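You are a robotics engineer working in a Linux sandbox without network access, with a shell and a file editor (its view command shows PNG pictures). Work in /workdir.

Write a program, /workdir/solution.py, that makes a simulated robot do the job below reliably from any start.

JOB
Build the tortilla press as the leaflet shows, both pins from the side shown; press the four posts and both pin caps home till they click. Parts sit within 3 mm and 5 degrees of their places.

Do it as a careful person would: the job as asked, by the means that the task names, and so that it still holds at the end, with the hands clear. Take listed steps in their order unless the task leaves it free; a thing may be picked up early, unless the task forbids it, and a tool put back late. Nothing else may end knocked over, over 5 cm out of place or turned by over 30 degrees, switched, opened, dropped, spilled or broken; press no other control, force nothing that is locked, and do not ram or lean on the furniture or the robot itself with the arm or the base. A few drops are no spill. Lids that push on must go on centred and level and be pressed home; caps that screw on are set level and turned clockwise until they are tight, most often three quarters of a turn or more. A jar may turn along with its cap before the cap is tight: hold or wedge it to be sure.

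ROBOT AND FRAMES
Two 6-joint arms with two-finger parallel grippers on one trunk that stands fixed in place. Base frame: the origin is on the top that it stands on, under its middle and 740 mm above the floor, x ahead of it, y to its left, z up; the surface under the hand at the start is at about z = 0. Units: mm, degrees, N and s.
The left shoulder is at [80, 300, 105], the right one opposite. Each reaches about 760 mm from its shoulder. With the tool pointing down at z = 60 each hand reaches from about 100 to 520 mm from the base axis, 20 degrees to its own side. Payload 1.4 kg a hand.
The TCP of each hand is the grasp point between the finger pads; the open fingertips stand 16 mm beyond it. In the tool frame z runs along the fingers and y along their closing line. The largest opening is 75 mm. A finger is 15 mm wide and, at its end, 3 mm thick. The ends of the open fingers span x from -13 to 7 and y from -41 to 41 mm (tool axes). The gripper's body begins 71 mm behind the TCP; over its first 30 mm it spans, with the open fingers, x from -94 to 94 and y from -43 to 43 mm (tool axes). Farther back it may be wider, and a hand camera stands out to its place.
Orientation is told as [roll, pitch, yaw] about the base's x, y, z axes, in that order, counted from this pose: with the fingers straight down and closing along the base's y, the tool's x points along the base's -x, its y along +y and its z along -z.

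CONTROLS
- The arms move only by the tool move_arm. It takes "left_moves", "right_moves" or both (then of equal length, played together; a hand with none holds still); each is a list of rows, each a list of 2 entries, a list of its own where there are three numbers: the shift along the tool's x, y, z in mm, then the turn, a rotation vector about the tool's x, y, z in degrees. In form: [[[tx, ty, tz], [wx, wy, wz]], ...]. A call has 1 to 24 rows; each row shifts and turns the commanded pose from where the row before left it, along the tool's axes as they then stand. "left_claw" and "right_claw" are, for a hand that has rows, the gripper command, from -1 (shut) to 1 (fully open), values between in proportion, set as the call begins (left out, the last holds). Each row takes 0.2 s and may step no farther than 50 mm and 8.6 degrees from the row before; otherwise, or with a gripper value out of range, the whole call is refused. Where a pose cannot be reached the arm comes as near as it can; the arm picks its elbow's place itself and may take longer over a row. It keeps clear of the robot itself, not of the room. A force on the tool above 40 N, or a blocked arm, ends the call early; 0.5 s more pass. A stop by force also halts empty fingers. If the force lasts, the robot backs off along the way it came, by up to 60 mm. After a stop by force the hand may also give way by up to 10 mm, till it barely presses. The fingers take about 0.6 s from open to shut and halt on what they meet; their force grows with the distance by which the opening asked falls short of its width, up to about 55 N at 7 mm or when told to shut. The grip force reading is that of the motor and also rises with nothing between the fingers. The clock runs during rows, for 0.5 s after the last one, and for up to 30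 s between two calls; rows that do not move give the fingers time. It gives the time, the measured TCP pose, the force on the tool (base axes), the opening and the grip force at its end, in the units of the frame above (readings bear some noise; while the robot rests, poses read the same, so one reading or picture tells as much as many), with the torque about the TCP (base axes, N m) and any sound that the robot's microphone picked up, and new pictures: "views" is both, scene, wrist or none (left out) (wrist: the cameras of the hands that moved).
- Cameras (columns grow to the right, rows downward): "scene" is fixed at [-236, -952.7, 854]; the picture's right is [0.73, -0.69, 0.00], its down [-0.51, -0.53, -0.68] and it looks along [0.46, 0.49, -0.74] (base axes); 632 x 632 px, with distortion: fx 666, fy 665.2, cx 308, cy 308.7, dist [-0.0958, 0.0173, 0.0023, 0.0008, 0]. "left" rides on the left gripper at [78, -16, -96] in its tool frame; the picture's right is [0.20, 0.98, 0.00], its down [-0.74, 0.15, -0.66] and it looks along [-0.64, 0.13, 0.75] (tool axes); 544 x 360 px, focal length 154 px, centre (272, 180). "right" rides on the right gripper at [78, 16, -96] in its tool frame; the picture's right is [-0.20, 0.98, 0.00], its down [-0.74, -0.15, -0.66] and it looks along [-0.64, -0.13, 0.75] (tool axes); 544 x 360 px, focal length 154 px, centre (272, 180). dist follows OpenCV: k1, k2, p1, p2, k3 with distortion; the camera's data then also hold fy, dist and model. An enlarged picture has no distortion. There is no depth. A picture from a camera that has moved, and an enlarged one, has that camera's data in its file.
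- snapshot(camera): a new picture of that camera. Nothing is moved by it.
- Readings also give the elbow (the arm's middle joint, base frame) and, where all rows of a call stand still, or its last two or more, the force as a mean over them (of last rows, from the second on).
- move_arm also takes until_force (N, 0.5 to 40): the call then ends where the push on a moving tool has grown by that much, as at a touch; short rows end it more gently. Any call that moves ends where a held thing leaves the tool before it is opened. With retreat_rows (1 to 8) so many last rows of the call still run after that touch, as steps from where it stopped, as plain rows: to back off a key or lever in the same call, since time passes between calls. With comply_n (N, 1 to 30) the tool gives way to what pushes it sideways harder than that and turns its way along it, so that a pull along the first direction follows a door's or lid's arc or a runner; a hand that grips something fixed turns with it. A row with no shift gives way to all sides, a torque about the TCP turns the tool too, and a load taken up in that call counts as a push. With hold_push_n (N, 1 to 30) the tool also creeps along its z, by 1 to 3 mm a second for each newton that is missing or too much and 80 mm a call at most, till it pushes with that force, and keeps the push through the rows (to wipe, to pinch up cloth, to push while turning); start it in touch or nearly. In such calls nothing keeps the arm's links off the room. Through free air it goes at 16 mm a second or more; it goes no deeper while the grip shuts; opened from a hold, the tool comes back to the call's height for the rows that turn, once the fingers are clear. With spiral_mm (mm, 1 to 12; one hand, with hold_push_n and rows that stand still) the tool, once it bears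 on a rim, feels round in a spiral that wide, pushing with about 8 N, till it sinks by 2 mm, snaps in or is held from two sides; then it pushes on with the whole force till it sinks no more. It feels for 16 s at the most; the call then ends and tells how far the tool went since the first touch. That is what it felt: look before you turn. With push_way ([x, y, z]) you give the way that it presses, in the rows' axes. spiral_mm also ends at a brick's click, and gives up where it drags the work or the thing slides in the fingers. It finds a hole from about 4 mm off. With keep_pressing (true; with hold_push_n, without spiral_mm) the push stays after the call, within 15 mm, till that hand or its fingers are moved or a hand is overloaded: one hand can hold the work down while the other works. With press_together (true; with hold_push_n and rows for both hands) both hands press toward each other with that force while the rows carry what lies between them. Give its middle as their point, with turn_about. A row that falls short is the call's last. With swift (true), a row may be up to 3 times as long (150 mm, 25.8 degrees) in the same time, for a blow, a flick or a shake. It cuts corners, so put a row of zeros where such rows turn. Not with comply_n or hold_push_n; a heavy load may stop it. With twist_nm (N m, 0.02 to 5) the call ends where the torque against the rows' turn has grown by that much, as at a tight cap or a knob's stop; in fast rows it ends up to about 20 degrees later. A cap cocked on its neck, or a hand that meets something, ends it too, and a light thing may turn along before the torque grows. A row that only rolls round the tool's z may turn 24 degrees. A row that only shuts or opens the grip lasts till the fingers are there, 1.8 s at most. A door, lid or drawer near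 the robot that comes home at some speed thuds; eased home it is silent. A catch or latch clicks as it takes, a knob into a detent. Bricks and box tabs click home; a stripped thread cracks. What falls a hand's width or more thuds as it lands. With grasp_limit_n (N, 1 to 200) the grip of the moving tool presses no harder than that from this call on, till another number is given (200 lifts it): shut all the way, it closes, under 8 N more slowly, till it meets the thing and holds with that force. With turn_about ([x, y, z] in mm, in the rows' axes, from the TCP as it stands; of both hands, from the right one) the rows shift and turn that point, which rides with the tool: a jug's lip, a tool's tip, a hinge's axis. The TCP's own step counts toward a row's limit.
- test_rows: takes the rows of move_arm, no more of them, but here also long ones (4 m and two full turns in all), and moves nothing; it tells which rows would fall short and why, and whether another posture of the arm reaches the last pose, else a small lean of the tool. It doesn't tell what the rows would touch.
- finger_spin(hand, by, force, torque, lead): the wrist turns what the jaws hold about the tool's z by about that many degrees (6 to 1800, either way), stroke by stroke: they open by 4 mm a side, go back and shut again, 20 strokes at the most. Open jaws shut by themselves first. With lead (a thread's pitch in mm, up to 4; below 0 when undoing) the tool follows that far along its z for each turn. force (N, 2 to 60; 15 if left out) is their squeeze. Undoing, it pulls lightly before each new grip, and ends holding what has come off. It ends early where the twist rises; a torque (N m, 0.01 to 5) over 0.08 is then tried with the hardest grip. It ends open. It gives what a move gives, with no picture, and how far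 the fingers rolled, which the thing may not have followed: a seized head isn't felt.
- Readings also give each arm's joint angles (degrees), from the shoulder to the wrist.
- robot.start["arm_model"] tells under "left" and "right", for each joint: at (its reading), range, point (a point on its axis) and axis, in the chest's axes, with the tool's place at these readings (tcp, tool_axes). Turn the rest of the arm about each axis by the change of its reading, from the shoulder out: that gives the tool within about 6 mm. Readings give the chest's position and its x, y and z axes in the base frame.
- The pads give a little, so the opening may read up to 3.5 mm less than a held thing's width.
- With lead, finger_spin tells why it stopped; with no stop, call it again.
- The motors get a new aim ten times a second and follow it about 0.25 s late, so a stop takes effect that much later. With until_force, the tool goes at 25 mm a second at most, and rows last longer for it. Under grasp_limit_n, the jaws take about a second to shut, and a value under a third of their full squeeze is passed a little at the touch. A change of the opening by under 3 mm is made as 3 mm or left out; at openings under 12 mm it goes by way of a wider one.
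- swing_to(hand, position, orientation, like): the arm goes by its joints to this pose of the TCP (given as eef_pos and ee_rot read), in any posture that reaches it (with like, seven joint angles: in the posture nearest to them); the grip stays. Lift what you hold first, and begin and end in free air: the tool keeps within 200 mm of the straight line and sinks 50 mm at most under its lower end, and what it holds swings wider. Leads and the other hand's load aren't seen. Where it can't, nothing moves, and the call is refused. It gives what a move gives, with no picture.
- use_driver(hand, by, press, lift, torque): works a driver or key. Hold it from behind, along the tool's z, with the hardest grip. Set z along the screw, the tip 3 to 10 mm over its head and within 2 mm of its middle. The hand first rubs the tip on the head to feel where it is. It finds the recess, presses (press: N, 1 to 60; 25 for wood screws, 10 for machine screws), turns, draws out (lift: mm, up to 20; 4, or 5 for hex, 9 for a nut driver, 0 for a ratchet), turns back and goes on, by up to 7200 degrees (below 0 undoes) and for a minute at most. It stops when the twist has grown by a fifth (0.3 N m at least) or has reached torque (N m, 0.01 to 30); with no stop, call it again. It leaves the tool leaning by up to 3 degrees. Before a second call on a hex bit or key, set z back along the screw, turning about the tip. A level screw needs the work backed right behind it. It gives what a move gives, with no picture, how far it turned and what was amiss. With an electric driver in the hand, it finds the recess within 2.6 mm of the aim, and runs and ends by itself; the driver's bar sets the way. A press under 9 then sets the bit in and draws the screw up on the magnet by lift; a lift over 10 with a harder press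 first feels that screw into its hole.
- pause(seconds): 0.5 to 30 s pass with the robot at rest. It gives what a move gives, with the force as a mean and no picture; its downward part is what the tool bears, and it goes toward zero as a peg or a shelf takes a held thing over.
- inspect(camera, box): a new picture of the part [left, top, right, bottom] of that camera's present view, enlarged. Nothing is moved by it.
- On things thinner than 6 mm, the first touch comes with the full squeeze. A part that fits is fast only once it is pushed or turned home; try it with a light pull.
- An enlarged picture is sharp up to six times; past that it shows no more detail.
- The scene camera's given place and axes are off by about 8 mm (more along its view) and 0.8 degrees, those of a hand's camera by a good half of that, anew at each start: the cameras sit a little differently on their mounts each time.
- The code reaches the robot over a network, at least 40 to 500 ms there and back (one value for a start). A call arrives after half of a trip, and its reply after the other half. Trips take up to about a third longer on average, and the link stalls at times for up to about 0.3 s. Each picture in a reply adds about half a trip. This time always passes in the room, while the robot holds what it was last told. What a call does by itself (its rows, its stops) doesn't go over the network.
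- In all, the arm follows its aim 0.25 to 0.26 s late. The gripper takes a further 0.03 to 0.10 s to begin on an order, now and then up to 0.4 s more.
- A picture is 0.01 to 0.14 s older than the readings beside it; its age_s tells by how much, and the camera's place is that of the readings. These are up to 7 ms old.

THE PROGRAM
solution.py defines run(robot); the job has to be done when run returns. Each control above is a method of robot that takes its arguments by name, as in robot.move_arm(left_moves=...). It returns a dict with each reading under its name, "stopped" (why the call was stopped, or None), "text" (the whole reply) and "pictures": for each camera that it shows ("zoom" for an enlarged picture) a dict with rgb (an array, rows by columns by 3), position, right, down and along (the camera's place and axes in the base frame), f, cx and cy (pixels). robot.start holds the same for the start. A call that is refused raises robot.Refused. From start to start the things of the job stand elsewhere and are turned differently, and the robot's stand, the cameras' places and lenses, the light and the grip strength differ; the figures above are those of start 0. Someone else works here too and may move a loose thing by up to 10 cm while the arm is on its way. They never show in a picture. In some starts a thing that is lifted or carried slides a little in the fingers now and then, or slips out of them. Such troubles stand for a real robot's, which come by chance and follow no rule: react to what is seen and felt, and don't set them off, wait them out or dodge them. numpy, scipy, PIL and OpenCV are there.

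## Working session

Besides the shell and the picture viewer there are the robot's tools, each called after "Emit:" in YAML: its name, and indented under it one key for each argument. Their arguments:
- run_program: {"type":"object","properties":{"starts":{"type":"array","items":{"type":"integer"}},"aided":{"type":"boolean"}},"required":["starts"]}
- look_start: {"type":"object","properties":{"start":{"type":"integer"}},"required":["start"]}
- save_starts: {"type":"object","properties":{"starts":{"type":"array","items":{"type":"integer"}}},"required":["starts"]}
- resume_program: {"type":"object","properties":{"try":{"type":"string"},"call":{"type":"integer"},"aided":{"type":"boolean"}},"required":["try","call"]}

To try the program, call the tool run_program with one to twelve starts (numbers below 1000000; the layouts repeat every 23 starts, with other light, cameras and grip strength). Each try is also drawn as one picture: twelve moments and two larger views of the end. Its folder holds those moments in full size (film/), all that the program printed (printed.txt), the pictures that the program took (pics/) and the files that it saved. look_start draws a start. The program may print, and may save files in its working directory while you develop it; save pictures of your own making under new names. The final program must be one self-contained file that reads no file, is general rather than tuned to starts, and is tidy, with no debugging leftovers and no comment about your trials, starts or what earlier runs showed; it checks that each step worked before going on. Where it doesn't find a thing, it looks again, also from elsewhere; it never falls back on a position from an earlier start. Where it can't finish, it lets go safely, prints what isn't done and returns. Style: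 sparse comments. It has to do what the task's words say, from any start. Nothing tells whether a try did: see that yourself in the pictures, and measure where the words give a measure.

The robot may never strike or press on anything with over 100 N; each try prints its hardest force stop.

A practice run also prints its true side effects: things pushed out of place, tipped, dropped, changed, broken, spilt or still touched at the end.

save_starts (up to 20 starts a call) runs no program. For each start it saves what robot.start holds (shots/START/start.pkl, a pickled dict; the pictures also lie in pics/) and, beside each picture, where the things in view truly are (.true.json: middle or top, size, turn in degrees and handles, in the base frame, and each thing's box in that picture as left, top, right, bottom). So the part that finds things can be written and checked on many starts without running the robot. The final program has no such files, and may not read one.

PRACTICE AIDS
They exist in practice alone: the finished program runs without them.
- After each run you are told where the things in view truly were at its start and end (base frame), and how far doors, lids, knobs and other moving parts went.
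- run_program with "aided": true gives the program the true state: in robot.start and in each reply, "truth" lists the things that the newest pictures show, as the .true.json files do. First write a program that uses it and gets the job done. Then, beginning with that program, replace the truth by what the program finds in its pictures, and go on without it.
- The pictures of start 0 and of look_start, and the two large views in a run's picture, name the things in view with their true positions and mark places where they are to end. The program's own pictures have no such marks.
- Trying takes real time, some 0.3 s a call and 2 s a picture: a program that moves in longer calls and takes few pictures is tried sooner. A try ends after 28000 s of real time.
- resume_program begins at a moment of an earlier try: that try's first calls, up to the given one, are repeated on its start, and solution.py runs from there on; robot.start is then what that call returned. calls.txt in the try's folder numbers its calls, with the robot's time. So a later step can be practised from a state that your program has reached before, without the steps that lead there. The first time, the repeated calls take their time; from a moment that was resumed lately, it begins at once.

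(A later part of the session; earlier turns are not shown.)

```bash
cd /workdir; ls; wc -l src/*.py dev/*.py; ls runs | tail -5
```

```text
dev
pics
runs
shots
solution.py
src
start0
    67 src/a_geom.py
    49 src/b_kin.py
   235 src/c_shapes.py
   229 src/d_vision.py
   210 src/e_arm.py
   320 src/f_cell.py
   327 src/g_find.py
   147 src/h_plan.py
   322 src/i_job.py
    26 dev/c.py
    21 dev/cal1.py
    19 dev/cal2.py
    51 dev/cal3.py
    19 dev/col.py
    19 dev/data.py
    41 dev/dims.py
    15 dev/f1.py
     9 dev/f2.py
    17 dev/f3.py
    15 dev/f4.py
    16 dev/f5.py
    55 dev/fake.py
   176 dev/hooks.py
    12 dev/lay2.py
    10 dev/m1.py
    13 dev/m2.py
    12 dev/m3.py
     4 dev/m4.py
    23 dev/m5.py
     4 dev/off.py
    12 dev/ov.py
    26 dev/p1.py
    26 dev/p2.py
    12 dev/p3.py
    30 dev/p4.py
    25 dev/p5.py
    43 dev/p6.py
    27 dev/pl.py
    47 dev/probe_base.py
    10 dev/ps.py
     3 dev/sub.py
    26 dev/t1.py
    20 dev/t2.py
    64 dev/t3.py
    44 dev/t4.py
    26 dev/t5.py
    56 dev/t6.py
    33 dev/t7.py
  3013 total
019_start13
020_start13
021_start13
022_start28
022_start35
```

```bash
cd /workdir; cat src/a_geom.py src/b_kin.py src/c_shapes.py
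```

```text
from collections import namedtuple
from functools import lru_cache

import cv2
import numpy as np
from scipy.spatial import ConvexHull
from scipy.spatial.transform import Rotation

X, Y, Z = np.eye(3)
DOWN = np.diag([-1.0, 1.0, -1.0])


def unit(v):
    v = np.asarray(v, float)
    return v / max(np.linalg.norm(v), 1e-12)


def rot(vec_deg):
    return cv2.Rodrigues(np.radians(np.asarray(vec_deg, float)))[0]


def rotvec(R):
    return Rotation.from_matrix(R).as_rotvec(degrees=True)


def pose(R=None, p=(0, 0, 0)):
    T = np.eye(4)
    if R is not None:
        T[:3, :3] = R
    T[:3, 3] = p
    return T


def shift(x=0.0, y=0.0, z=0.0):
    return pose(None, (x, y, z))


def inv(T):
    return pose(T[:3, :3].T, -T[:3, :3].T @ T[:3, 3])


def apply(T, P):
    return np.asarray(P, float) @ T[:3, :3].T + T[:3, 3]


def flat(x, y, yaw, z=0.0):
    return pose(rot(Z * yaw), (x, y, z))


def about(point, turn):
    return shift(*point) @ pose(rot(turn)) @ shift(*np.negative(point))


def heading(v):
    return np.degrees(np.arctan2(v[1], v[0]))


def wrap(a):
    return (a + 180.0) % 360.0 - 180.0


def apart(A, B):
    return np.linalg.norm(A[:3, 3] - B[:3, 3]), np.linalg.norm(rotvec(A[:3, :3].T @ B[:3, :3]))


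def between(A, B, s):
    return pose(A[:3, :3] @ rot(s * rotvec(A[:3, :3].T @ B[:3, :3])), A[:3, 3] + s * (B[:3, 3] - A[:3, 3]))


class Chain:
    """Closed-form kinematics; joints are swing, shoulder, elbow, pitch, side tilt and roll."""
    LOW = np.array([-140.0, -70.0, 24.0, -87.0, -72.0, -117.0])
    HIGH = np.array([140.0, 115.0, 165.0, 87.0, 72.0, 117.0])

    def __init__(self, model, chest):
        P = np.array(model["point"]) + chest
        at, axes = model["at"], np.array(model["tool_axes"]).T
        self.foot = np.array([P[0, 0], P[0, 1], P[1, 2]])
        self.out = np.linalg.norm(P[1, :2] - P[0, :2])
        self.upper, self.fore = np.linalg.norm(P[3] - P[1]), np.linalg.norm(P[4] - P[3])
        self.bend = at[3] - np.degrees(np.arccos(unit(P[3] - P[1]) @ unit(P[4] - P[3])))
        roll = unit(model["axis"][6])
        wrist = P[6] + roll * ((P[5] - P[6]) @ roll)
        self.link = np.linalg.norm(wrist - P[4])
        self.wrist = axes.T @ (wrist - np.array(model["tcp"]) - chest)

    def joints(self, T):
        """Takes one pose or many; one that is too far gives an elbow below its range."""
        w = T[..., :3, :3] @ self.wrist + T[..., :3, 3] - self.foot
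        swing = np.arctan2(w[..., 1], w[..., 0])
        cos, sin = np.cos(swing)[..., None], np.sin(swing)[..., None]
        radial, across, up = cos * T[..., 0, :3] + sin * T[..., 1, :3], cos * T[..., 1, :3] - sin * T[..., 0, :3], T[..., 2, :3]
        pitch = np.arctan2(-radial[..., 2], -up[..., 2]) + np.pi
        r = np.hypot(w[..., 0], w[..., 1]) - self.out - self.link * np.sin(pitch)
        h = w[..., 2] - self.link * np.cos(pitch)
        c = (r * r + h * h - self.upper ** 2 - self.fore ** 2) / (2 * self.upper * self.fore)
        elbow = np.where(c < 1, np.arccos(np.clip(c, -1, 1)), 1 - c)
        shoulder = np.arctan2(r, h) - np.arctan2(self.fore * np.sin(elbow), self.upper + self.fore * np.cos(elbow))
        level = radial * np.cos(pitch)[..., None] - up * np.sin(pitch)[..., None]
        tilt, roll = np.arcsin(np.clip(across[..., 2], -1, 1)), np.arctan2(-level[..., 1], level[..., 0])
        q = np.degrees(np.stack([swing, shoulder, elbow, pitch - shoulder - elbow, tilt, roll], -1))
        return q + [0, 0, self.bend, -self.bend, 0, 0]

    def slack(self, q):
        return np.minimum(q - self.LOW, self.HIGH - q).min(-1)

    def bones(self, q):
        swing, a, b, c = np.radians([q[0], q[1], q[1] + q[2] - self.bend, q[1] + q[2] + q[3]])
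        radial = np.array([np.cos(swing), np.sin(swing), 0])
        steps = [self.foot + radial * self.out]
        steps += [n * (radial * np.sin(t) + Z * np.cos(t)) for n, t in ((self.upper, a), (self.fore, b), (self.link, c))]
        return np.cumsum(steps, axis=0)

    def tool(self, q):
        R = rot(Z * q[0]) @ rot(Y * (q[1] + q[2] + q[3])) @ rot(-X * q[4]) @ rot(Z * q[5])
        return pose(R, self.bones(q)[3] - R @ self.wrist)


class Shape:
    """Edges to be seen, and convex solids that hide things and stand in the way."""
    STEP = 0.7

    def __init__(self):
        self.edges = np.zeros((0, 13))
        self.solids, self.rods = [], []

    def add(self, P, D, n1, n2, weight):
        parts = [np.broadcast_to(v, P.shape) for v in (P, D, n1, n2)]
        self.edges = np.vstack([self.edges, np.hstack(parts + [np.full((len(P), 1), weight)])])

    def line(self, a, b, n1, n2, weight=1.0):
        a, b = np.array(a, float), np.array(b, float)
        s = np.arange(0.4, np.linalg.norm(b - a) - 0.3, self.STEP)
        if weight:
            self.add(a + np.outer(s, unit(b - a)), unit(b - a), n1, n2, weight)
        return self

    def patch(self, x, y, z, length, width, weight=1.0):
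        C = [(x + a * length / 2, y + b * width / 2, z) for a, b in ((1, 1), (-1, 1), (-1, -1), (1, -1))]
        for i in range(4):
            self.line(C[i - 1], C[i], Z, Z, weight)
        return self

    def ring(self, centre, normal, radius, rim=False, weight=1.0):
        radial = spokes(normal, int(2 * np.pi * radius / self.STEP))
        self.add(centre + radius * radial, np.cross(normal, radial), normal, radial if rim else normal, weight)
        return self

    def solid(self, corners):
        self.solids.append(Solid(corners))
        return self

    def box(self, lo, hi, under=0.0):
        ends = np.array([lo, hi], float)
        for k in range(3):
            i, j = (k + 1) % 3, (k + 2) % 3
            for si in (0, 1):
                for sj in (0, 1):
                    ab = ends.copy()
                    ab[:, i], ab[:, j] = ends[si, i], ends[sj, j]
                    n1, n2 = np.eye(3)[i] * (2 * si - 1), np.eye(3)[j] * (2 * sj - 1)
                    self.line(ab[0], ab[1], n1, n2, under if n1[2] + n2[2] < 0 else 1.0)
        return self.solid(corners_of(lo, hi))

    def rod(self, a, b, ra, rb=None):
        a, b, rb = np.array(a, float), np.array(b, float), rb or ra
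        self.rods.append((a, b, ra, rb))
        radial = spokes(unit(b - a), 12)
        return self.solid(np.vstack([a + ra * radial, b + rb * radial]))

    def joined(self, other, T):
        s, e = Shape(), other.edges
        turned = [e[:, k:k + 3] @ T[:3, :3].T for k in (3, 6, 9)]
        s.edges = np.vstack([self.edges, np.hstack([apply(T, e[:, :3])] + turned + [e[:, 12:]])])
        s.solids = self.solids + [Solid(apply(T, b.corners)) for b in other.solids]
        s.rods = self.rods + [(apply(T, a), apply(T, b), ra, rb) for a, b, ra, rb in other.rods]
        return s

    def corners(self):
        return np.vstack([s.corners for s in self.solids])

    def outline(self, eye):
        e = self.edges
        ray = eye - e[:, :3]
        ray /= np.linalg.norm(ray, axis=1, keepdims=True)
        f1, f2 = (ray * e[:, 6:9]).sum(1), (ray * e[:, 9:12]).sum(1)
        drawn = (e[:, 6:9] == e[:, 9:12]).all(1)
        keep = np.maximum(f1, f2) > np.where(drawn, 0.2, 0.0)
        weight = e[:, 12] * np.where(~drawn & (np.minimum(f1, f2) > 0), 0.6, 1.0)
        P, D, W = [e[keep, :3]], [e[keep, 3:6]], [weight[keep]]
        for a, b, ra, rb in self.rods:
            axis, length = unit(b - a), np.linalg.norm(b - a)
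            along = (eye - a) @ axis
            off = eye - a - along * axis
            c = (ra + (rb - ra) * along / length) / max(np.linalg.norm(off), 1e-6)
            s = np.arange(0.3, length, self.STEP)[:, None] / length
            for side in (-1, 1) if abs(c) < 0.95 else ():
                n = c * unit(off) + side * np.sqrt(1 - c * c) * np.cross(axis, unit(off))
                p, q = a + ra * n, b + rb * n
                P.append(p + s * (q - p))
                D.append(np.tile(unit(q - p), (len(s), 1)))
                W.append(np.ones(len(s)))
        return np.vstack(P), np.vstack(D), np.concatenate(W)


class Solid:
    def __init__(self, corners):
        self.corners = np.array(corners, float)
        planes = np.unique(ConvexHull(self.corners).equations.round(4), axis=0)
        self.normals, self.offsets = planes[:, :3], planes[:, 3]
        self.centre = self.corners.mean(0)
        self.radius = np.linalg.norm(self.corners - self.centre, axis=1).max()

    def distance(self, P):
        return (P @ self.normals.T + self.offsets).max(-1)

    def hides(self, eye, P, margin):
        a = eye @ self.normals.T + self.offsets - margin
        slope = P @ self.normals.T + self.offsets - margin - a
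        t = -a / np.where(np.abs(slope) < 1e-9, 1e-9, slope)
        enter, leave = np.where(slope <= -1e-9, t, 0).max(1), np.where(slope > -1e-9, t, 1).min(1)
        return np.maximum(enter, 0) < np.minimum(leave, 1)


def corners_of(lo, hi):
    return np.array([(x, y, z) for x in (lo[0], hi[0]) for y in (lo[1], hi[1]) for z in (lo[2], hi[2])], float)


def spokes(axis, n):
    u = unit(np.cross(axis, Z if abs(axis[2]) < 0.9 else X))
    t = np.arange(n)[:, None] * 2 * np.pi / n
    return np.cos(t) * u + np.sin(t) * np.cross(axis, u)


# Every part has the axes that it has in the built press: x from the red marks to the hinge, z up.
DECK, SOCKET_DEPTH, POST_Y = 26.8, 14.8, 23.7
HINGE_X, FULCRUM_X = 100.0, -104.0
BORE = 4.6
PIN_PLACES, CAP_PLACES = ((0.3, -41.7, 22.3), (-54.7, -41.7, 22.3)), ((53.4, 35, 17.5), (53.4, -25, 17.5))


def base_shape():
    s = Shape().box((-130, -81.7, 0), (130, 81.7, DECK))
    for side in (-1, 1):
        s.patch(HINGE_X, side * POST_Y, DECK, 24.8, 16.8, 2.0)
        s.patch(FULCRUM_X, side * POST_Y, DECK, 32.8, 16.8, 2.0)
        s.patch(-107, side * 58, DECK + 0.5, 26, 32, 2.0)
    return s


def post_shape(width, height):
    w = width / 2
    s = Shape().box((-w, -8, 1.5), (w, 8, height), under=0.4)
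    foot = corners_of((1.5 - w, -6.5, 0), (w - 1.5, 6.5, 0))[[0, 2, 6, 4]]
    for i in range(4):
        s.line(foot[i - 1], foot[i], -Z, unit(unit(foot[i - 1] + foot[i]) - Z))
    for side in (-1, 1):
        s.ring(np.array([0, 8 * side, height - 15]), side * Y, BORE, weight=2.0)
    return s.solid(np.vstack([foot, corners_of((-w, -8, 1.5), (w, 8, 1.5))[::2]]))


def lid_shape():
    s = Shape().box((-86, -79.8, 0), (86, 79.8, 17)).box((-70, -15, 17), (112, 15, 42))
    for side in (-1, 1):
        s.ring(np.array([HINGE_X, 15 * side, 30]), side * Y, BORE, weight=2.0)
    return s


def lever_shape():
    s = Shape().box((-116, -15, 0), (145, 15, 24))
    for side in (-1, 1):
        s.ring(np.array([FULCRUM_X, 15 * side, 12]), side * Y, BORE, weight=2.0)
    return s.rod((130, 0, 36), (130, 0, 42), 14.4).ring(np.array([130, 0, 42]), Z, 14.4, True).solid(beam(np.array([130, 0, 24]), np.array([130, 0, 49]), 8))


def pin_shape():
    s = Shape().rod(-8 * Y, 7.6 * Y, 8.9).rod(7.6 * Y, 79 * Y, 4).rod(79 * Y, 84 * Y, 4, 1.5)
    return s.ring(-8 * Y, -Y, 8.8, True).ring(7.6 * Y, Y, 8.8, True).ring(84 * Y, Y, 1.5, True)


def cap_shape():
    s, radial = Shape().rod(-9 * Y, 7.6 * Y, 8.85).rod(7.6 * Y, 9 * Y, 8.85, 7.45), spokes(Y, 80)
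    s.add(7.6 * Y + 8.85 * radial, np.cross(Y, radial), (radial + Y) / 2 ** 0.5, radial, 0.7)
    return s.ring(-9 * Y, -Y, 8.85, True).ring(9 * Y, Y, 7.45, True).ring(-9 * Y, -Y, 5.35, weight=0.5)


def rack_shape():
    s = Shape().box((-65, -55, 0), (65, 55, 20))
    for side in (-1, 1):
        s.patch(35, 30 * side, 20, 33.8, 17.8).patch(-35, 30 * side, 20, 25.8, 17.8)
    return s


def board_shape():
    s = Shape().box((-85, -62, 0), (85, 62, 8))
    for x, y, _ in PIN_PLACES:
        s.solid(corners_of((x - 9, y + 15, 8), (x + 9, y + 21, 20))).solid(corners_of((x - 9, y + 80, 8), (x + 9, y + 88, 20)))
    for x, y, _ in CAP_PLACES:
        s.solid(corners_of((x - 13, y - 6.5, 8), (x + 13, y + 6.5, 13)))
    return s


def crate_shape():
    return Shape().box((-173.5, -104, 0), (173.5, 104, 40))


def jar_shape():
    return Shape().rod(8 * Z, 64 * Z, 27).solid(beam(0 * Z, 8 * Z, 24)).rod(72 * Z, 81 * Z, 26).ring(81 * Z, Z, 25.5, True).ring(72 * Z, Z, 26).ring(6 * Z, Z, 26.5)


def leaflet_shape():
    C = np.array([(-99, -210, 1), (-99, 210, 1), (56, 210, 265), (56, -210, 265)], float)
    s, front = Shape(), unit((-264, 0, 155))
    for i in range(4):
        s.line(C[i - 1], C[i], front, front)
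    return s.solid(np.vstack([C, C * (1, 1, 0)]))


def beam(a, b, radius):
    radial = radius * spokes(unit(np.subtract(b, a)), 8)
    return np.vstack([a + radial, b + radial])


@lru_cache(maxsize=None)
def finger_shape(side):
    s, m, out = Shape(), np.array([1.0, side, 1.0]), side * Y
    back = m * [(5.5, 3, 15.7), (6.3, 7.2, -11.5), (7, 18.7, -40)]
    s.line(back[0], back[1], X, out).line(back[1], back[2], X, out).line(m * (5.5, 0, 15.7), back[0], X, Z, 4.0)
    s.line(m * (4, 0, 16), m * (-5.5, 0, 16), Z, -out, 2.0).line(m * (-5.5, 0, 16), m * (-34, 0.5, -20), unit(Z - X), -out)
    tip = [(6, 0, 16), (-6.5, 0, 16), (6, 3, 16), (-6.5, 3, 16)]
    knee = [(6.5, 0.5, -11.5), (-31, 0.5, -11.5), (6.5, 7.2, -11.5), (-31, 7.2, -11.5)]
    heel = [(8, 1, -44), (8, 21, -44), (-72, 1, -42), (-72, 20, -42)]
    return s.solid(m * (tip + knee)).solid(m * (knee + heel)).solid(m * corners_of((-92, 0, -60), (8, 24, -44)))


def gripper_shape(gap):
    s = Shape().joined(finger_shape(1), shift(0, gap / 2)).joined(finger_shape(-1), shift(0, -gap / 2))
    return s.solid(corners_of((-94, -43, -76), (4, 43, -56))).solid(beam((-44, 0, -76), (-44, 0, -195), 32))


@lru_cache(maxsize=None)
def gripper_balls(gap, camera_y):
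    """The gripper as balls (x, y, z, radius); those of the fingertips come first."""
    rows = []
    for z, back, thick in ((16, -6.5, 3), (9, -13, 4), (1, -20, 5.3), (-11, -31, 7.2), (-22, -45, 12), (-33, -60, 16), (-45, -92, 22), (-58, -92, 24)):
        for x in np.linspace(back, 6.5, int(np.ceil((6.5 - back) / 11)) + 1):
            rows += [(x, side * (gap / 2 + y), z, 0) for side in (-1, 1) for y in (0, thick)]
    rows += [(x, y, -68, 11) for x in np.linspace(-83, -7, 5) for y in np.linspace(-33, 33, 5)]
    rows += [(-44, 0, z, 31) for z in range(-90, -181, -22)] + [(-82, 0, -90, 18)]
    rows += [(x, camera_y * x / 78, -103, 7) for x in range(0, 70, 12)] + [(78, camera_y, -96, 18)]
    return np.array(rows, float)
```

```bash
cd /workdir; cat src/d_vision.py src/e_arm.py
```

```text
class Thing:
    def __init__(self, name="", shape=None, T=None):
        self.name, self.shape, self.T, self.covariance = name, shape, T, None


class View:
    """A picture, taken by a camera that sits at mount on its carrier."""
    BINS, GAMMA = 12, 1.8
    TONES = np.float32([[0.33, 1.4, 0], [0.34, -1.4, 1.4], [0.33, 0, -1.4]])

    def __init__(self, picture, carrier, mount, screens=()):
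        self.rgb, self.f = picture["rgb"], picture["f"]
        self.centre = np.array([picture["cx"], picture["cy"]]) - 0.5
        self.size = np.array(self.rgb.shape[1::-1])
        self.carrier, self.mount, self.screens = carrier, mount, list(screens)
        light = cv2.GaussianBlur((self.rgb.astype(np.float32) + 25) ** self.GAMMA, (0, 0), 0.8)
        self.slopes = [cv2.Scharr(light, cv2.CV_32F, *d, scale=1 / 32 / self.GAMMA) for d in ((1, 0), (0, 1))]
        self.light = light
        self.gx, self.gy = (g / light @ self.TONES for g in self.slopes)
        self.grain = max(0.006, 2.2 * float(np.median(np.linalg.norm(self.gx[::3, ::3], axis=2))))
        self.distances = None

    @property
    def T(self):
        return self.carrier.T @ self.mount

    def pixels(self, C):
        return self.f * C[..., :2] / np.maximum(C[..., 2:], 1.0) + self.centre

    def project(self, P):
        return self.pixels(apply(inv(self.T), P))

    def inside(self, uv, border=2):
        return ((uv >= border) & (uv <= self.size - 1 - border)).all(-1)

    def hidden(self, P, screens):
        out, eye = np.zeros(len(P), bool), self.T[:3, 3]
        for thing, margin in screens:
            back = inv(thing.T)
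            e, Q = apply(back, eye), apply(back, P)
            rays = (Q - e) / np.linalg.norm(Q - e, axis=1, keepdims=True)
            for solid in thing.shape.solids:
                c = solid.centre - e
                near = ~out & (c @ c - np.maximum(rays @ c, 0) ** 2 < (solid.radius + 2 * abs(margin)) ** 2)
                if near.any() and solid.distance(e) > margin + 12:
                    out[near] = solid.hides(e, Q[near], margin)
        return out

    def shows(self, P, but=None):
        return self.inside(self.project(P)) & ~self.hidden(P, [(t, m) for t, m in self.screens if t is not but])

    def samples(self, thing, spacing=4.0, in_full=False):
        """Points, directions and weights of the thing's edges that show, or would if nothing cut them off."""
        rel = inv(self.T) @ thing.T
        P, D, W = thing.shape.outline(inv(rel)[:3, 3])
        C = apply(rel, P)
        uv = self.pixels(C)
        step = np.linalg.norm(self.pixels(apply(rel, P + Shape.STEP * D)) - uv, axis=1)
        step = np.where((self.inside(uv, 3) | in_full) & (C[:, 2] > 20), step, 0)
        keep = np.flatnonzero(np.diff(np.cumsum(step) // spacing, prepend=0))
        screens = [(t, m) for t, m in self.screens if t is not thing and not in_full] + [(thing, -0.1)]
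        keep = keep[~self.hidden(apply(thing.T, P[keep]), screens)]
        return P[keep], D[keep], W[keep]

    def edge_distances(self):
        """For each direction, how far every pixel is from an edge that runs that way."""
        if self.distances is None:
            xx, yy, xy = ((a * b).sum(2) for a, b in ((self.gx, self.gx), (self.gy, self.gy), (self.gx, self.gy)))
            size = np.sqrt(np.hypot(xx - yy, 2 * xy)) * 20 / self.grain
            angle = 0.5 * np.arctan2(cv2.blur(2 * xy, (3, 3)), cv2.blur(xx - yy, (3, 3)))
            edge = cv2.Canny(np.int16(size * np.cos(angle)), np.int16(size * np.sin(angle)), 35, 70, L2gradient=True) > 0
            turn = angle * self.BINS / np.pi + self.BINS / 2
            masks = (edge & (np.abs((turn - k + self.BINS / 2) % self.BINS - self.BINS / 2) < 1.15) for k in range(self.BINS))
            self.distances = np.stack([cv2.distanceTransform(np.uint8(~m), cv2.DIST_L2, 3) for m in masks]).clip(0, 999)
        return self.distances

    def agreement(self, samples, poses, tolerance):
        """How well the sampled edges meet the picture's, for each of many poses."""
        P, D, W = samples
        rel = np.float32(inv(self.T) @ poses)
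        turn = rel[:, :3, :3].transpose(0, 2, 1)
        C = np.float32(P) @ turn + rel[:, None, :3, 3]
        uv = self.pixels(C)
        d = self.pixels(C + np.float32(D) @ turn) - uv
        k = np.rint(np.arctan2(d[..., 1], d[..., 0]) * self.BINS / np.pi).astype(int) % self.BINS
        at = np.clip(np.rint(uv), 0, self.size - 1).astype(int)
        gap = self.edge_distances()[k, at[..., 1], at[..., 0]]
        return np.where(self.inside(uv), 1 / (1 + (gap / tolerance) ** 2), 0.25) @ W / W.sum()

    def crossings(self, uv, normal, reach):
        """Offsets and strengths of the edges met along each normal."""
        s = np.arange(-reach - 1, reach + 2, dtype=np.float32)
        tangent = normal[:, ::-1] * (-1, 1)
        lines = [np.float32(uv[:, None] + s[:, None] * normal[:, None] + k * tangent[:, None]) for k in (-1.5, 0, 1.5)]
        gx, gy, light = (sum(cv2.remap(m, at, None, cv2.INTER_LINEAR, None, cv2.BORDER_REPLICATE) for at in lines) for m in (*self.slopes, self.light))
        across, along = (gx * d[:, :1, None] + gy * d[:, 1:, None] for d in np.float32([normal, tangent]))
        g, contrast, skew = (np.linalg.norm(v @ self.TONES, axis=2) for v in (across, across / light, along / light))
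        a, b, c = g[:, :-2], g[:, 1:-1], g[:, 2:]
        clean = np.maximum(contrast - 1.5 * skew - 0.3 * self.grain, 0)[:, 1:-1] * ((b > a) & (b >= c))
        offset = s[1:-1] + np.clip((c - a) / np.maximum(4 * b - 2 * a - 2 * c, 1e-9), -0.5, 0.5)
        return offset, clean ** 2 / (clean ** 2 + 0.035 * clean + self.grain ** 2)


def nudges(V):
    T = np.tile(np.eye(4), (len(V), 1, 1))
    T[:, :3, :3], T[:, :3, 3] = Rotation.from_rotvec(V[:, 3:], degrees=True).as_matrix(), V[:, :3]
    return T


def nudge(v):
    return pose(rot(v[3:]), v[:3])


def twist(T):
    return np.concatenate([T[:3, 3], rotvec(T[:3, :3])])


def adjoint(T):
    A = np.zeros((6, 6))
    A[:3, :3] = A[3:, 3:] = T[:3, :3]
    A[:3, 3:] = np.radians(np.cross(T[:3, 3], T[:3, :3].T).T)
    return A


def search(view, thing, spreads, count=1500):
    """The best pose of the thing within the spreads, each a frame and six deviations in it."""
    samples = view.samples(thing)
    if len(samples[0]) < 8:
        return thing.T
    samples = [a[::1 + len(a) // 110] for a in samples]
    rng = np.random.default_rng(0)

    def poses(U):
        T = thing.T
        for i, (F, sigma) in enumerate(spreads):
            T = F @ nudges(U[:, 6 * i:6 * i + 6] @ root_of(sigma).T) @ inv(F) @ T
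        return T

    U = rng.normal(size=(2 * count, 6 * len(spreads)))
    moved = [view.project(apply(T, samples[0])) - view.project(apply(thing.T, samples[0])) for T in poses(U[:20])]
    scatter = np.median(np.linalg.norm(moved, axis=2))
    U *= rng.uniform(0.2, 1.4, (len(U), 1))
    for scale in (0.4, 0.25, 0.14, 0.08, 0.04):
        score = view.agreement(samples, poses(U), max(1.5, 0.5 * scale * scatter)) - 0.004 * (U ** 2).sum(1)
        best = U[np.argsort(-score)[:30]]
        U = np.vstack([best, np.repeat(best, count // 30, 0) + scale * rng.normal(size=(count // 30 * 30, U.shape[1]))])
    return poses(best[:1])[0]


def root_of(sigma):
    return np.diag(np.asarray(sigma, float)) if np.ndim(sigma) == 1 else sigma


class Tie:
    """Holds b where it now is on a (None: in the room), within six deviations in the frame F."""

    def __init__(self, a, b, F, sigma):
        self.a, self.b, self.stiffness = a or Thing(T=np.eye(4)), b, np.linalg.inv(root_of(sigma))
        self.on_a, self.on_b = inv(self.a.T) @ F, inv(b.T) @ F

    def strain(self):
        return self.stiffness @ twist(inv(self.a.T @ self.on_a) @ self.b.T @ self.on_b)

    def rows(self):
        a, b = (self.stiffness @ adjoint(inv(F)) for F in (self.on_a, self.on_b))
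        return -self.strain(), [(self.a, -a), (self.b, b)]


def edge_rows(view, thing, samples, width):
    P, D, W = samples
    rel = inv(view.T) @ thing.T
    C = apply(rel, P)
    depth = np.maximum(C[:, 2], 10)
    uv = view.pixels(C)
    d = view.pixels(apply(rel, P + 0.1 * D)) - uv
    normal = d[:, ::-1] * (1, -1) / np.maximum(np.linalg.norm(d, axis=1, keepdims=True), 1e-9)
    width = np.hypot(width, 0.18 * view.f / depth)
    offset, strength = view.crossings(uv, normal, int(2.5 * np.median(width)) + 1)
    like = strength * np.exp(-0.5 * (offset / width[:, None]) ** 2)
    pick = like.argmax(1)[:, None]
    miss, like = np.take_along_axis(offset, pick, 1)[:, 0], like.max(1)
    trust = like / (like + 0.08)
    G = np.column_stack([normal, -(normal * C[:, :2]).sum(1) / depth]) * (view.f / depth)[:, None] @ rel[:3, :3]
    scale = np.sqrt(W * trust * (0.3 + like)) / (2 * width)
    J = np.hstack([G, np.radians(np.cross(P, G))]) * scale[:, None]
    r = miss * scale
    # Outlines may all look a little too wide or too narrow, which must not be taken for distance.
    swell = 0.2 * view.f / depth * scale * np.sign(((uv - uv.mean(0)) * normal).sum(1))
    damp = (1 - (1 + swell @ swell) ** -0.5) / (swell @ swell + 1e-9)
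    r, J = r - damp * swell * (swell @ r), J - damp * np.outer(swell, swell @ J)
    return r, [(thing, J), (view.carrier, -J @ adjoint(inv(thing.T) @ view.carrier.T))], trust * 1.08, miss


def fit(sights, free, ties, width=6.0):
    """Moves the free things till their edges meet the pictures'; gives each sight's share and count of edges met."""
    index = {id(t): 6 * i for i, t in enumerate(free)}
    widths = np.geomspace(width, 0.8, max(2, int(np.log2(width / 0.8) * 1.3) + 1))
    for stage, w in enumerate(widths):
        if stage % 2 == 0 or w == widths[-1]:
            samples = [view.samples(thing) for view, thing in sights]
        for _ in range(3):
            blocks, quality = [tie.rows() for tie in ties], []
            for (view, thing), s in zip(sights, samples):
                quality.append((0.0, 0))
                if len(s[0]) >= 4:
                    r, terms, trust, _ = edge_rows(view, thing, s, w)
                    blocks.append((r, terms))
                    quality[-1] = (float(trust @ s[2] / s[2].sum()), int(trust.sum()))
            H, g = 1e-4 * np.eye(6 * len(free)), np.zeros(6 * len(free))
            for r, terms in blocks:
                J = np.zeros((len(r), len(g)))
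                for t, part in terms:
                    if id(t) in index:
                        J[:, index[id(t)]:index[id(t)] + 6] += part
                H += J.T @ J
                g += J.T @ r
            for t, v in zip(free, np.linalg.solve(H, g).reshape(-1, 6)):
                t.T = t.T @ nudge(v)
    covariance = np.linalg.inv(H)
    for i, t in enumerate(free):
        t.covariance = covariance[6 * i:6 * i + 6, 6 * i:6 * i + 6]
    return quality


def camera_pose(picture):
    axes = np.column_stack([picture["right"], picture["down"], picture["along"]])
    return pose(Rotation.from_matrix(axes).as_matrix(), picture["position"])


class Trouble(Exception):
    """A step went wrong and may be tried again."""


class Arm:
    """Moves a hand in true poses; a filter learns from the pictures how these differ from the readings."""
    LASTING = [1.5, 1.5, 1.5, 2.5, 2.5, 2.5, 10, 10, 3, 0.25, 0.3, 0.7, 0.8]
    PASSING = np.array([0.3, 0.25, 0.3, 0.4, 0.4, 0.4])
    PLAY = np.array([0.12, 0.03, 0.04, 0.1, 0.1, 0.1])
    STIFFNESS = np.array([6, 6, 6, 0.26, 0.24, 0.24])
    LIMB_BALLS = 15

    def __init__(self, cell, side):
        start = cell.robot.start
        self.cell, self.side, self.sign = cell, side, 1 if side == "left" else -1
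        self.chain = Chain(start["arm_model"][side], np.array(start["chest position"]))
        self.errors = np.zeros(19)
        self.doubt = np.diag(np.concatenate([self.LASTING, self.PASSING]) ** 2)
        self.hand, self.limbs = Thing(side + " hand"), Thing(side + " arm", T=np.eye(4))
        self.held = self.grip = self.first_grip = self.width = self.q = self.gap = None
        self.take_readings(start)
        self.aim = self.read
        self.mount = inv(self.read) @ camera_pose(cell.picture(side))
        self.camera_y = -16 * self.sign

    def take_readings(self, reply):
        R = Rotation.from_euler("xyz", reply[self.side + "_ee_rot"], degrees=True).as_matrix() @ DOWN
        self.read = pose(R, reply[self.side + "_eef_pos"])
        self.force = np.array(reply[self.side + "_force"])
        q, gap = self.chain.joints(self.read), reply[self.side + "_finger_gap"]
        travel = 0 if self.q is None else np.linalg.norm(q - self.q)
        if travel > 0.25:
            keep = np.concatenate([np.ones(13), np.exp(-travel / 120 - (self.PLAY / self.PASSING) ** 2 / 2)])
            self.errors *= keep
            self.doubt *= np.outer(keep, keep)
            self.doubt[13:, 13:] += np.diag((1 - keep[13:] ** 2) * self.PASSING ** 2)
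        if self.gap is None or abs(gap - self.gap) > 0.15:
            self.gap, self.hand.shape = gap, gripper_shape(max(gap, 0))
        self.q = q
        self.set_hand(self.true_pose(q, self.errors))

    def set_hand(self, T):
        self.hand.T = T
        if self.held:
            self.held.T = T @ self.grip

    def joint_errors(self, q, errors):
        lever = np.cumsum((np.sin(np.radians(np.cumsum(q[1:4]) - [0, self.chain.bend, 0])) * [2.6, 2.5, 1.3])[::-1])[::-1]
        sideways = np.sin(np.radians(q[4])) * np.cos(np.radians(q[1:4].sum()))
        return errors[:6] + errors[13:] + np.concatenate([[0], errors[9:13] * [lever[0] - 3, lever[1] - 2, lever[2], sideways], [0]])

    def true_pose(self, q, errors):
        return shift(*errors[6:9]) @ self.chain.tool(q + self.joint_errors(q, errors))

    def joints_for(self, T):
        true = self.chain.joints(shift(*-self.errors[6:9]) @ T)
        return true - self.joint_errors(true - self.errors[:6], self.errors)

    def rough_joints(self, T):
        return self.chain.joints(shift(*-self.errors[6:9]) @ T) - self.errors[:6]

    def sensitivity(self):
        back = inv(self.true_pose(self.q, self.errors))
        return np.column_stack([10 * twist(back @ self.true_pose(self.q, self.errors + 0.1 * d)) for d in np.eye(19)])

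    def spread(self):
        J = self.sensitivity()
        return np.linalg.cholesky(J @ self.doubt @ J.T + 1e-4 * np.eye(6))

    def loosen(self, times):
        self.doubt[13:, 13:] += np.diag((times * self.PASSING) ** 2)

    def learn(self):
        """Takes in the hand's pose as just fitted."""
        J, seen = self.sensitivity(), self.hand.T
        if self.held:
            self.grip = inv(seen) @ self.held.T
            distance, angle = apart(inv(self.grip) @ Cell.PAD, inv(self.first_grip) @ Cell.PAD)
            if distance > 3.5 or angle > 4:
                self.first_grip = self.grip
        S = J @ self.doubt @ J.T + 1e-4 * np.eye(6)
        K = self.doubt @ J.T @ np.linalg.inv(S)
        for _ in range(2):
            self.errors = self.errors + K @ twist(inv(self.true_pose(self.q, self.errors)) @ seen)
        self.doubt = self.doubt - K @ (S - self.hand.covariance) @ K.T
        self.loosen(0.1)
        self.set_hand(self.true_pose(self.q, self.errors))

    def bones(self, q):
        return self.chain.bones(q + self.errors[:6]) + self.errors[6:9]

    def balls(self, T, gap, q):
        """Gripper and limbs as balls in the room."""
        own, b = gripper_balls(int(round(gap)), self.camera_y), self.bones(q)
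        s = np.linspace(0, 1, 8)[1:, None]
        motor = b[3] - 45 * (rot(Z * q[0]) @ rot(Y * q[1:4].sum()))[:, 0]
        centres = np.vstack([apply(T, own[:, :3]), b[0] + s * (b[1] - b[0]), b[1] + s * (b[2] - b[1]), motor])
        return centres, np.concatenate([own[:, 3], [42] * 6, [55, 60, 55], [45] * 5, [40]])

    def dress(self):
        b, s = self.bones(self.q), Shape()
        motor = self.balls(self.hand.T, self.gap, self.q)[0][-1]
        for corners in (beam(b[0] * (1, 1, 0), b[0] + 30 * Z, 52), beam(b[0], b[1], 44), beam(b[1] - 0.2 * (b[2] - b[1]), b[2], 52),
                        beam(b[2], motor, 42), apply(self.hand.T, beam((-20, 0, -108), (94, self.camera_y, -96), 14))):
            s.solid(corners)
        self.limbs.shape = s

    def rows_to(self, aims):
        rows = []
        for T in aims:
            step = twist(inv(self.aim) @ T)
            rows.append([step[:3].tolist(), step[3:].tolist()])
            self.aim = T
        return rows

    def send(self, aims, gap=None, touching=False, **options):
        """Runs through poses given as they are read."""
        if gap is not None:
            options[self.side + "_claw"] = float(np.clip(gap / 37.5 - 1, -1, 1))
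        for i in range(0, len(aims), 24):
            reply = self.cell.move(**{self.side + "_moves": self.rows_to(aims[i:i + 24])}, **options)
            if reply["stopped"]:
                break
        self.keep_track(reply, touching)
        return reply

    def keep_track(self, reply, touching):
        """The commanded pose is not told; in free air the readings scatter about it."""
        distance, angle = apart(self.aim, self.read)
        if reply["stopped"] or "out of reach" in reply["text"] or not touching and (distance > 3.5 or angle > 1.5):
            self.aim = self.read
        elif not touching:
            self.aim = between(self.aim, self.read, 0.2)

    def aim_for(self, T):
        q = self.joints_for(T)
        if self.chain.slack(q) < -3:
            raise Trouble(f"the {self.side} hand cannot reach its aim")
        return self.chain.tool(q)

    def pushing(self, T, point, force):
        """The aim that holds the soft joints in a pose while a point of the hand pushes with a force."""
        q, point = self.joints_for(T), apply(inv(T), point)
        levers = np.array([apply(self.chain.tool(q + d) - self.chain.tool(q - d), point) for d in np.eye(6)]) / np.radians(2000)
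        return self.chain.tool(q + levers @ force / self.STIFFNESS)

    def lines(self, poses, pace):
        return self.steps(map(self.aim_for, poses), pace)

    def steps(self, ends, pace):
        aims = [self.aim]
        for end in ends:
            start, (distance, angle) = aims[-1], apart(aims[-1], end)
            aims += [between(start, end, s) for s in eased(max(distance / pace, angle / 6))]
        return aims[1:]

    def glide(self, T, pace=16, **options):
        return self.send(self.lines([T], pace), **options)

    def trace(self, poses, pace):
        return self.send(self.lines(poses, pace), touching=True)

    def arrive(self, T, back):
        """Always comes in from the same side, so that the lag of the joints repeats and is made up for."""
        around = 4 * unit(np.cross(Z, T[:3, 3] - self.chain.foot))
        if self.send(self.lines([shift(*(back + around)) @ T, shift(*0.3 * back) @ T, T], 12))["stopped"]:
            raise Trouble(f"the {self.side} hand was stopped")
        self.aim = self.read

    def settle(self, T, pace=16, within=2.5):
        for _ in range(3):
            if self.glide(T, pace)["stopped"]:
                raise Trouble(f"the {self.side} hand was stopped")
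            if apart(self.hand.T, T)[0] < within:
                return
        if apart(self.hand.T, T)[0] > 5:
            raise Trouble(f"the {self.side} hand does not get to its aim")

    def wiggle(self, start, way, sides, rows, period=6):
        """Goes a way from a pose, circling by two sideways offsets that fade at the end."""
        k = np.arange(1, rows + 1)
        size, turn = np.minimum(1, np.minimum(k / 2, (rows - k) / 3)), 2 * np.pi * k / period
        offsets = np.outer(k / rows, way) + np.outer(size * np.sin(turn), sides[0]) + np.outer(size * np.cos(turn), sides[1])
        return self.send([self.aim_for(shift(*d) @ start) for d in offsets], touching=True)

    def follow(self, path, gap=None):
        path = [self.chain.joints(self.aim), *path[1:]]
        dense = np.vstack([np.linspace(a, b, 2 + int(np.abs(b - a).max() / 2)) for a, b in zip(path, path[1:])])
        poses = [self.chain.tool(q) for q in dense]
        pace = 32 if self.held else 44
        effort = [max(*np.divide(apart(A, B), (pace, 7.8)), np.abs(b - a).max() / 12) for A, B, a, b in zip(poses, poses[1:], dense, dense[1:])]
        length = np.concatenate([[0], np.cumsum(np.add(effort, 1e-6))])
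        at = length[-1] * eased(length[-1])
        return self.send([self.chain.tool(q) for q in np.column_stack([np.interp(at, length, j) for j in dense.T])], gap)

    def set_gap(self, gap):
        self.send([self.aim] * 2, gap, touching=True)


def eased(length):
    """Fractions of a way that is so many full steps long, starting and ending gently."""
    n = 1
    while True:
        k = np.arange(n)
        steps = np.minimum(1, np.minimum(0.5 * (k + 1), 0.3 * (n - k)))
        if steps.sum() >= length:
            return np.cumsum(steps) / steps.sum()
        n += 1
```

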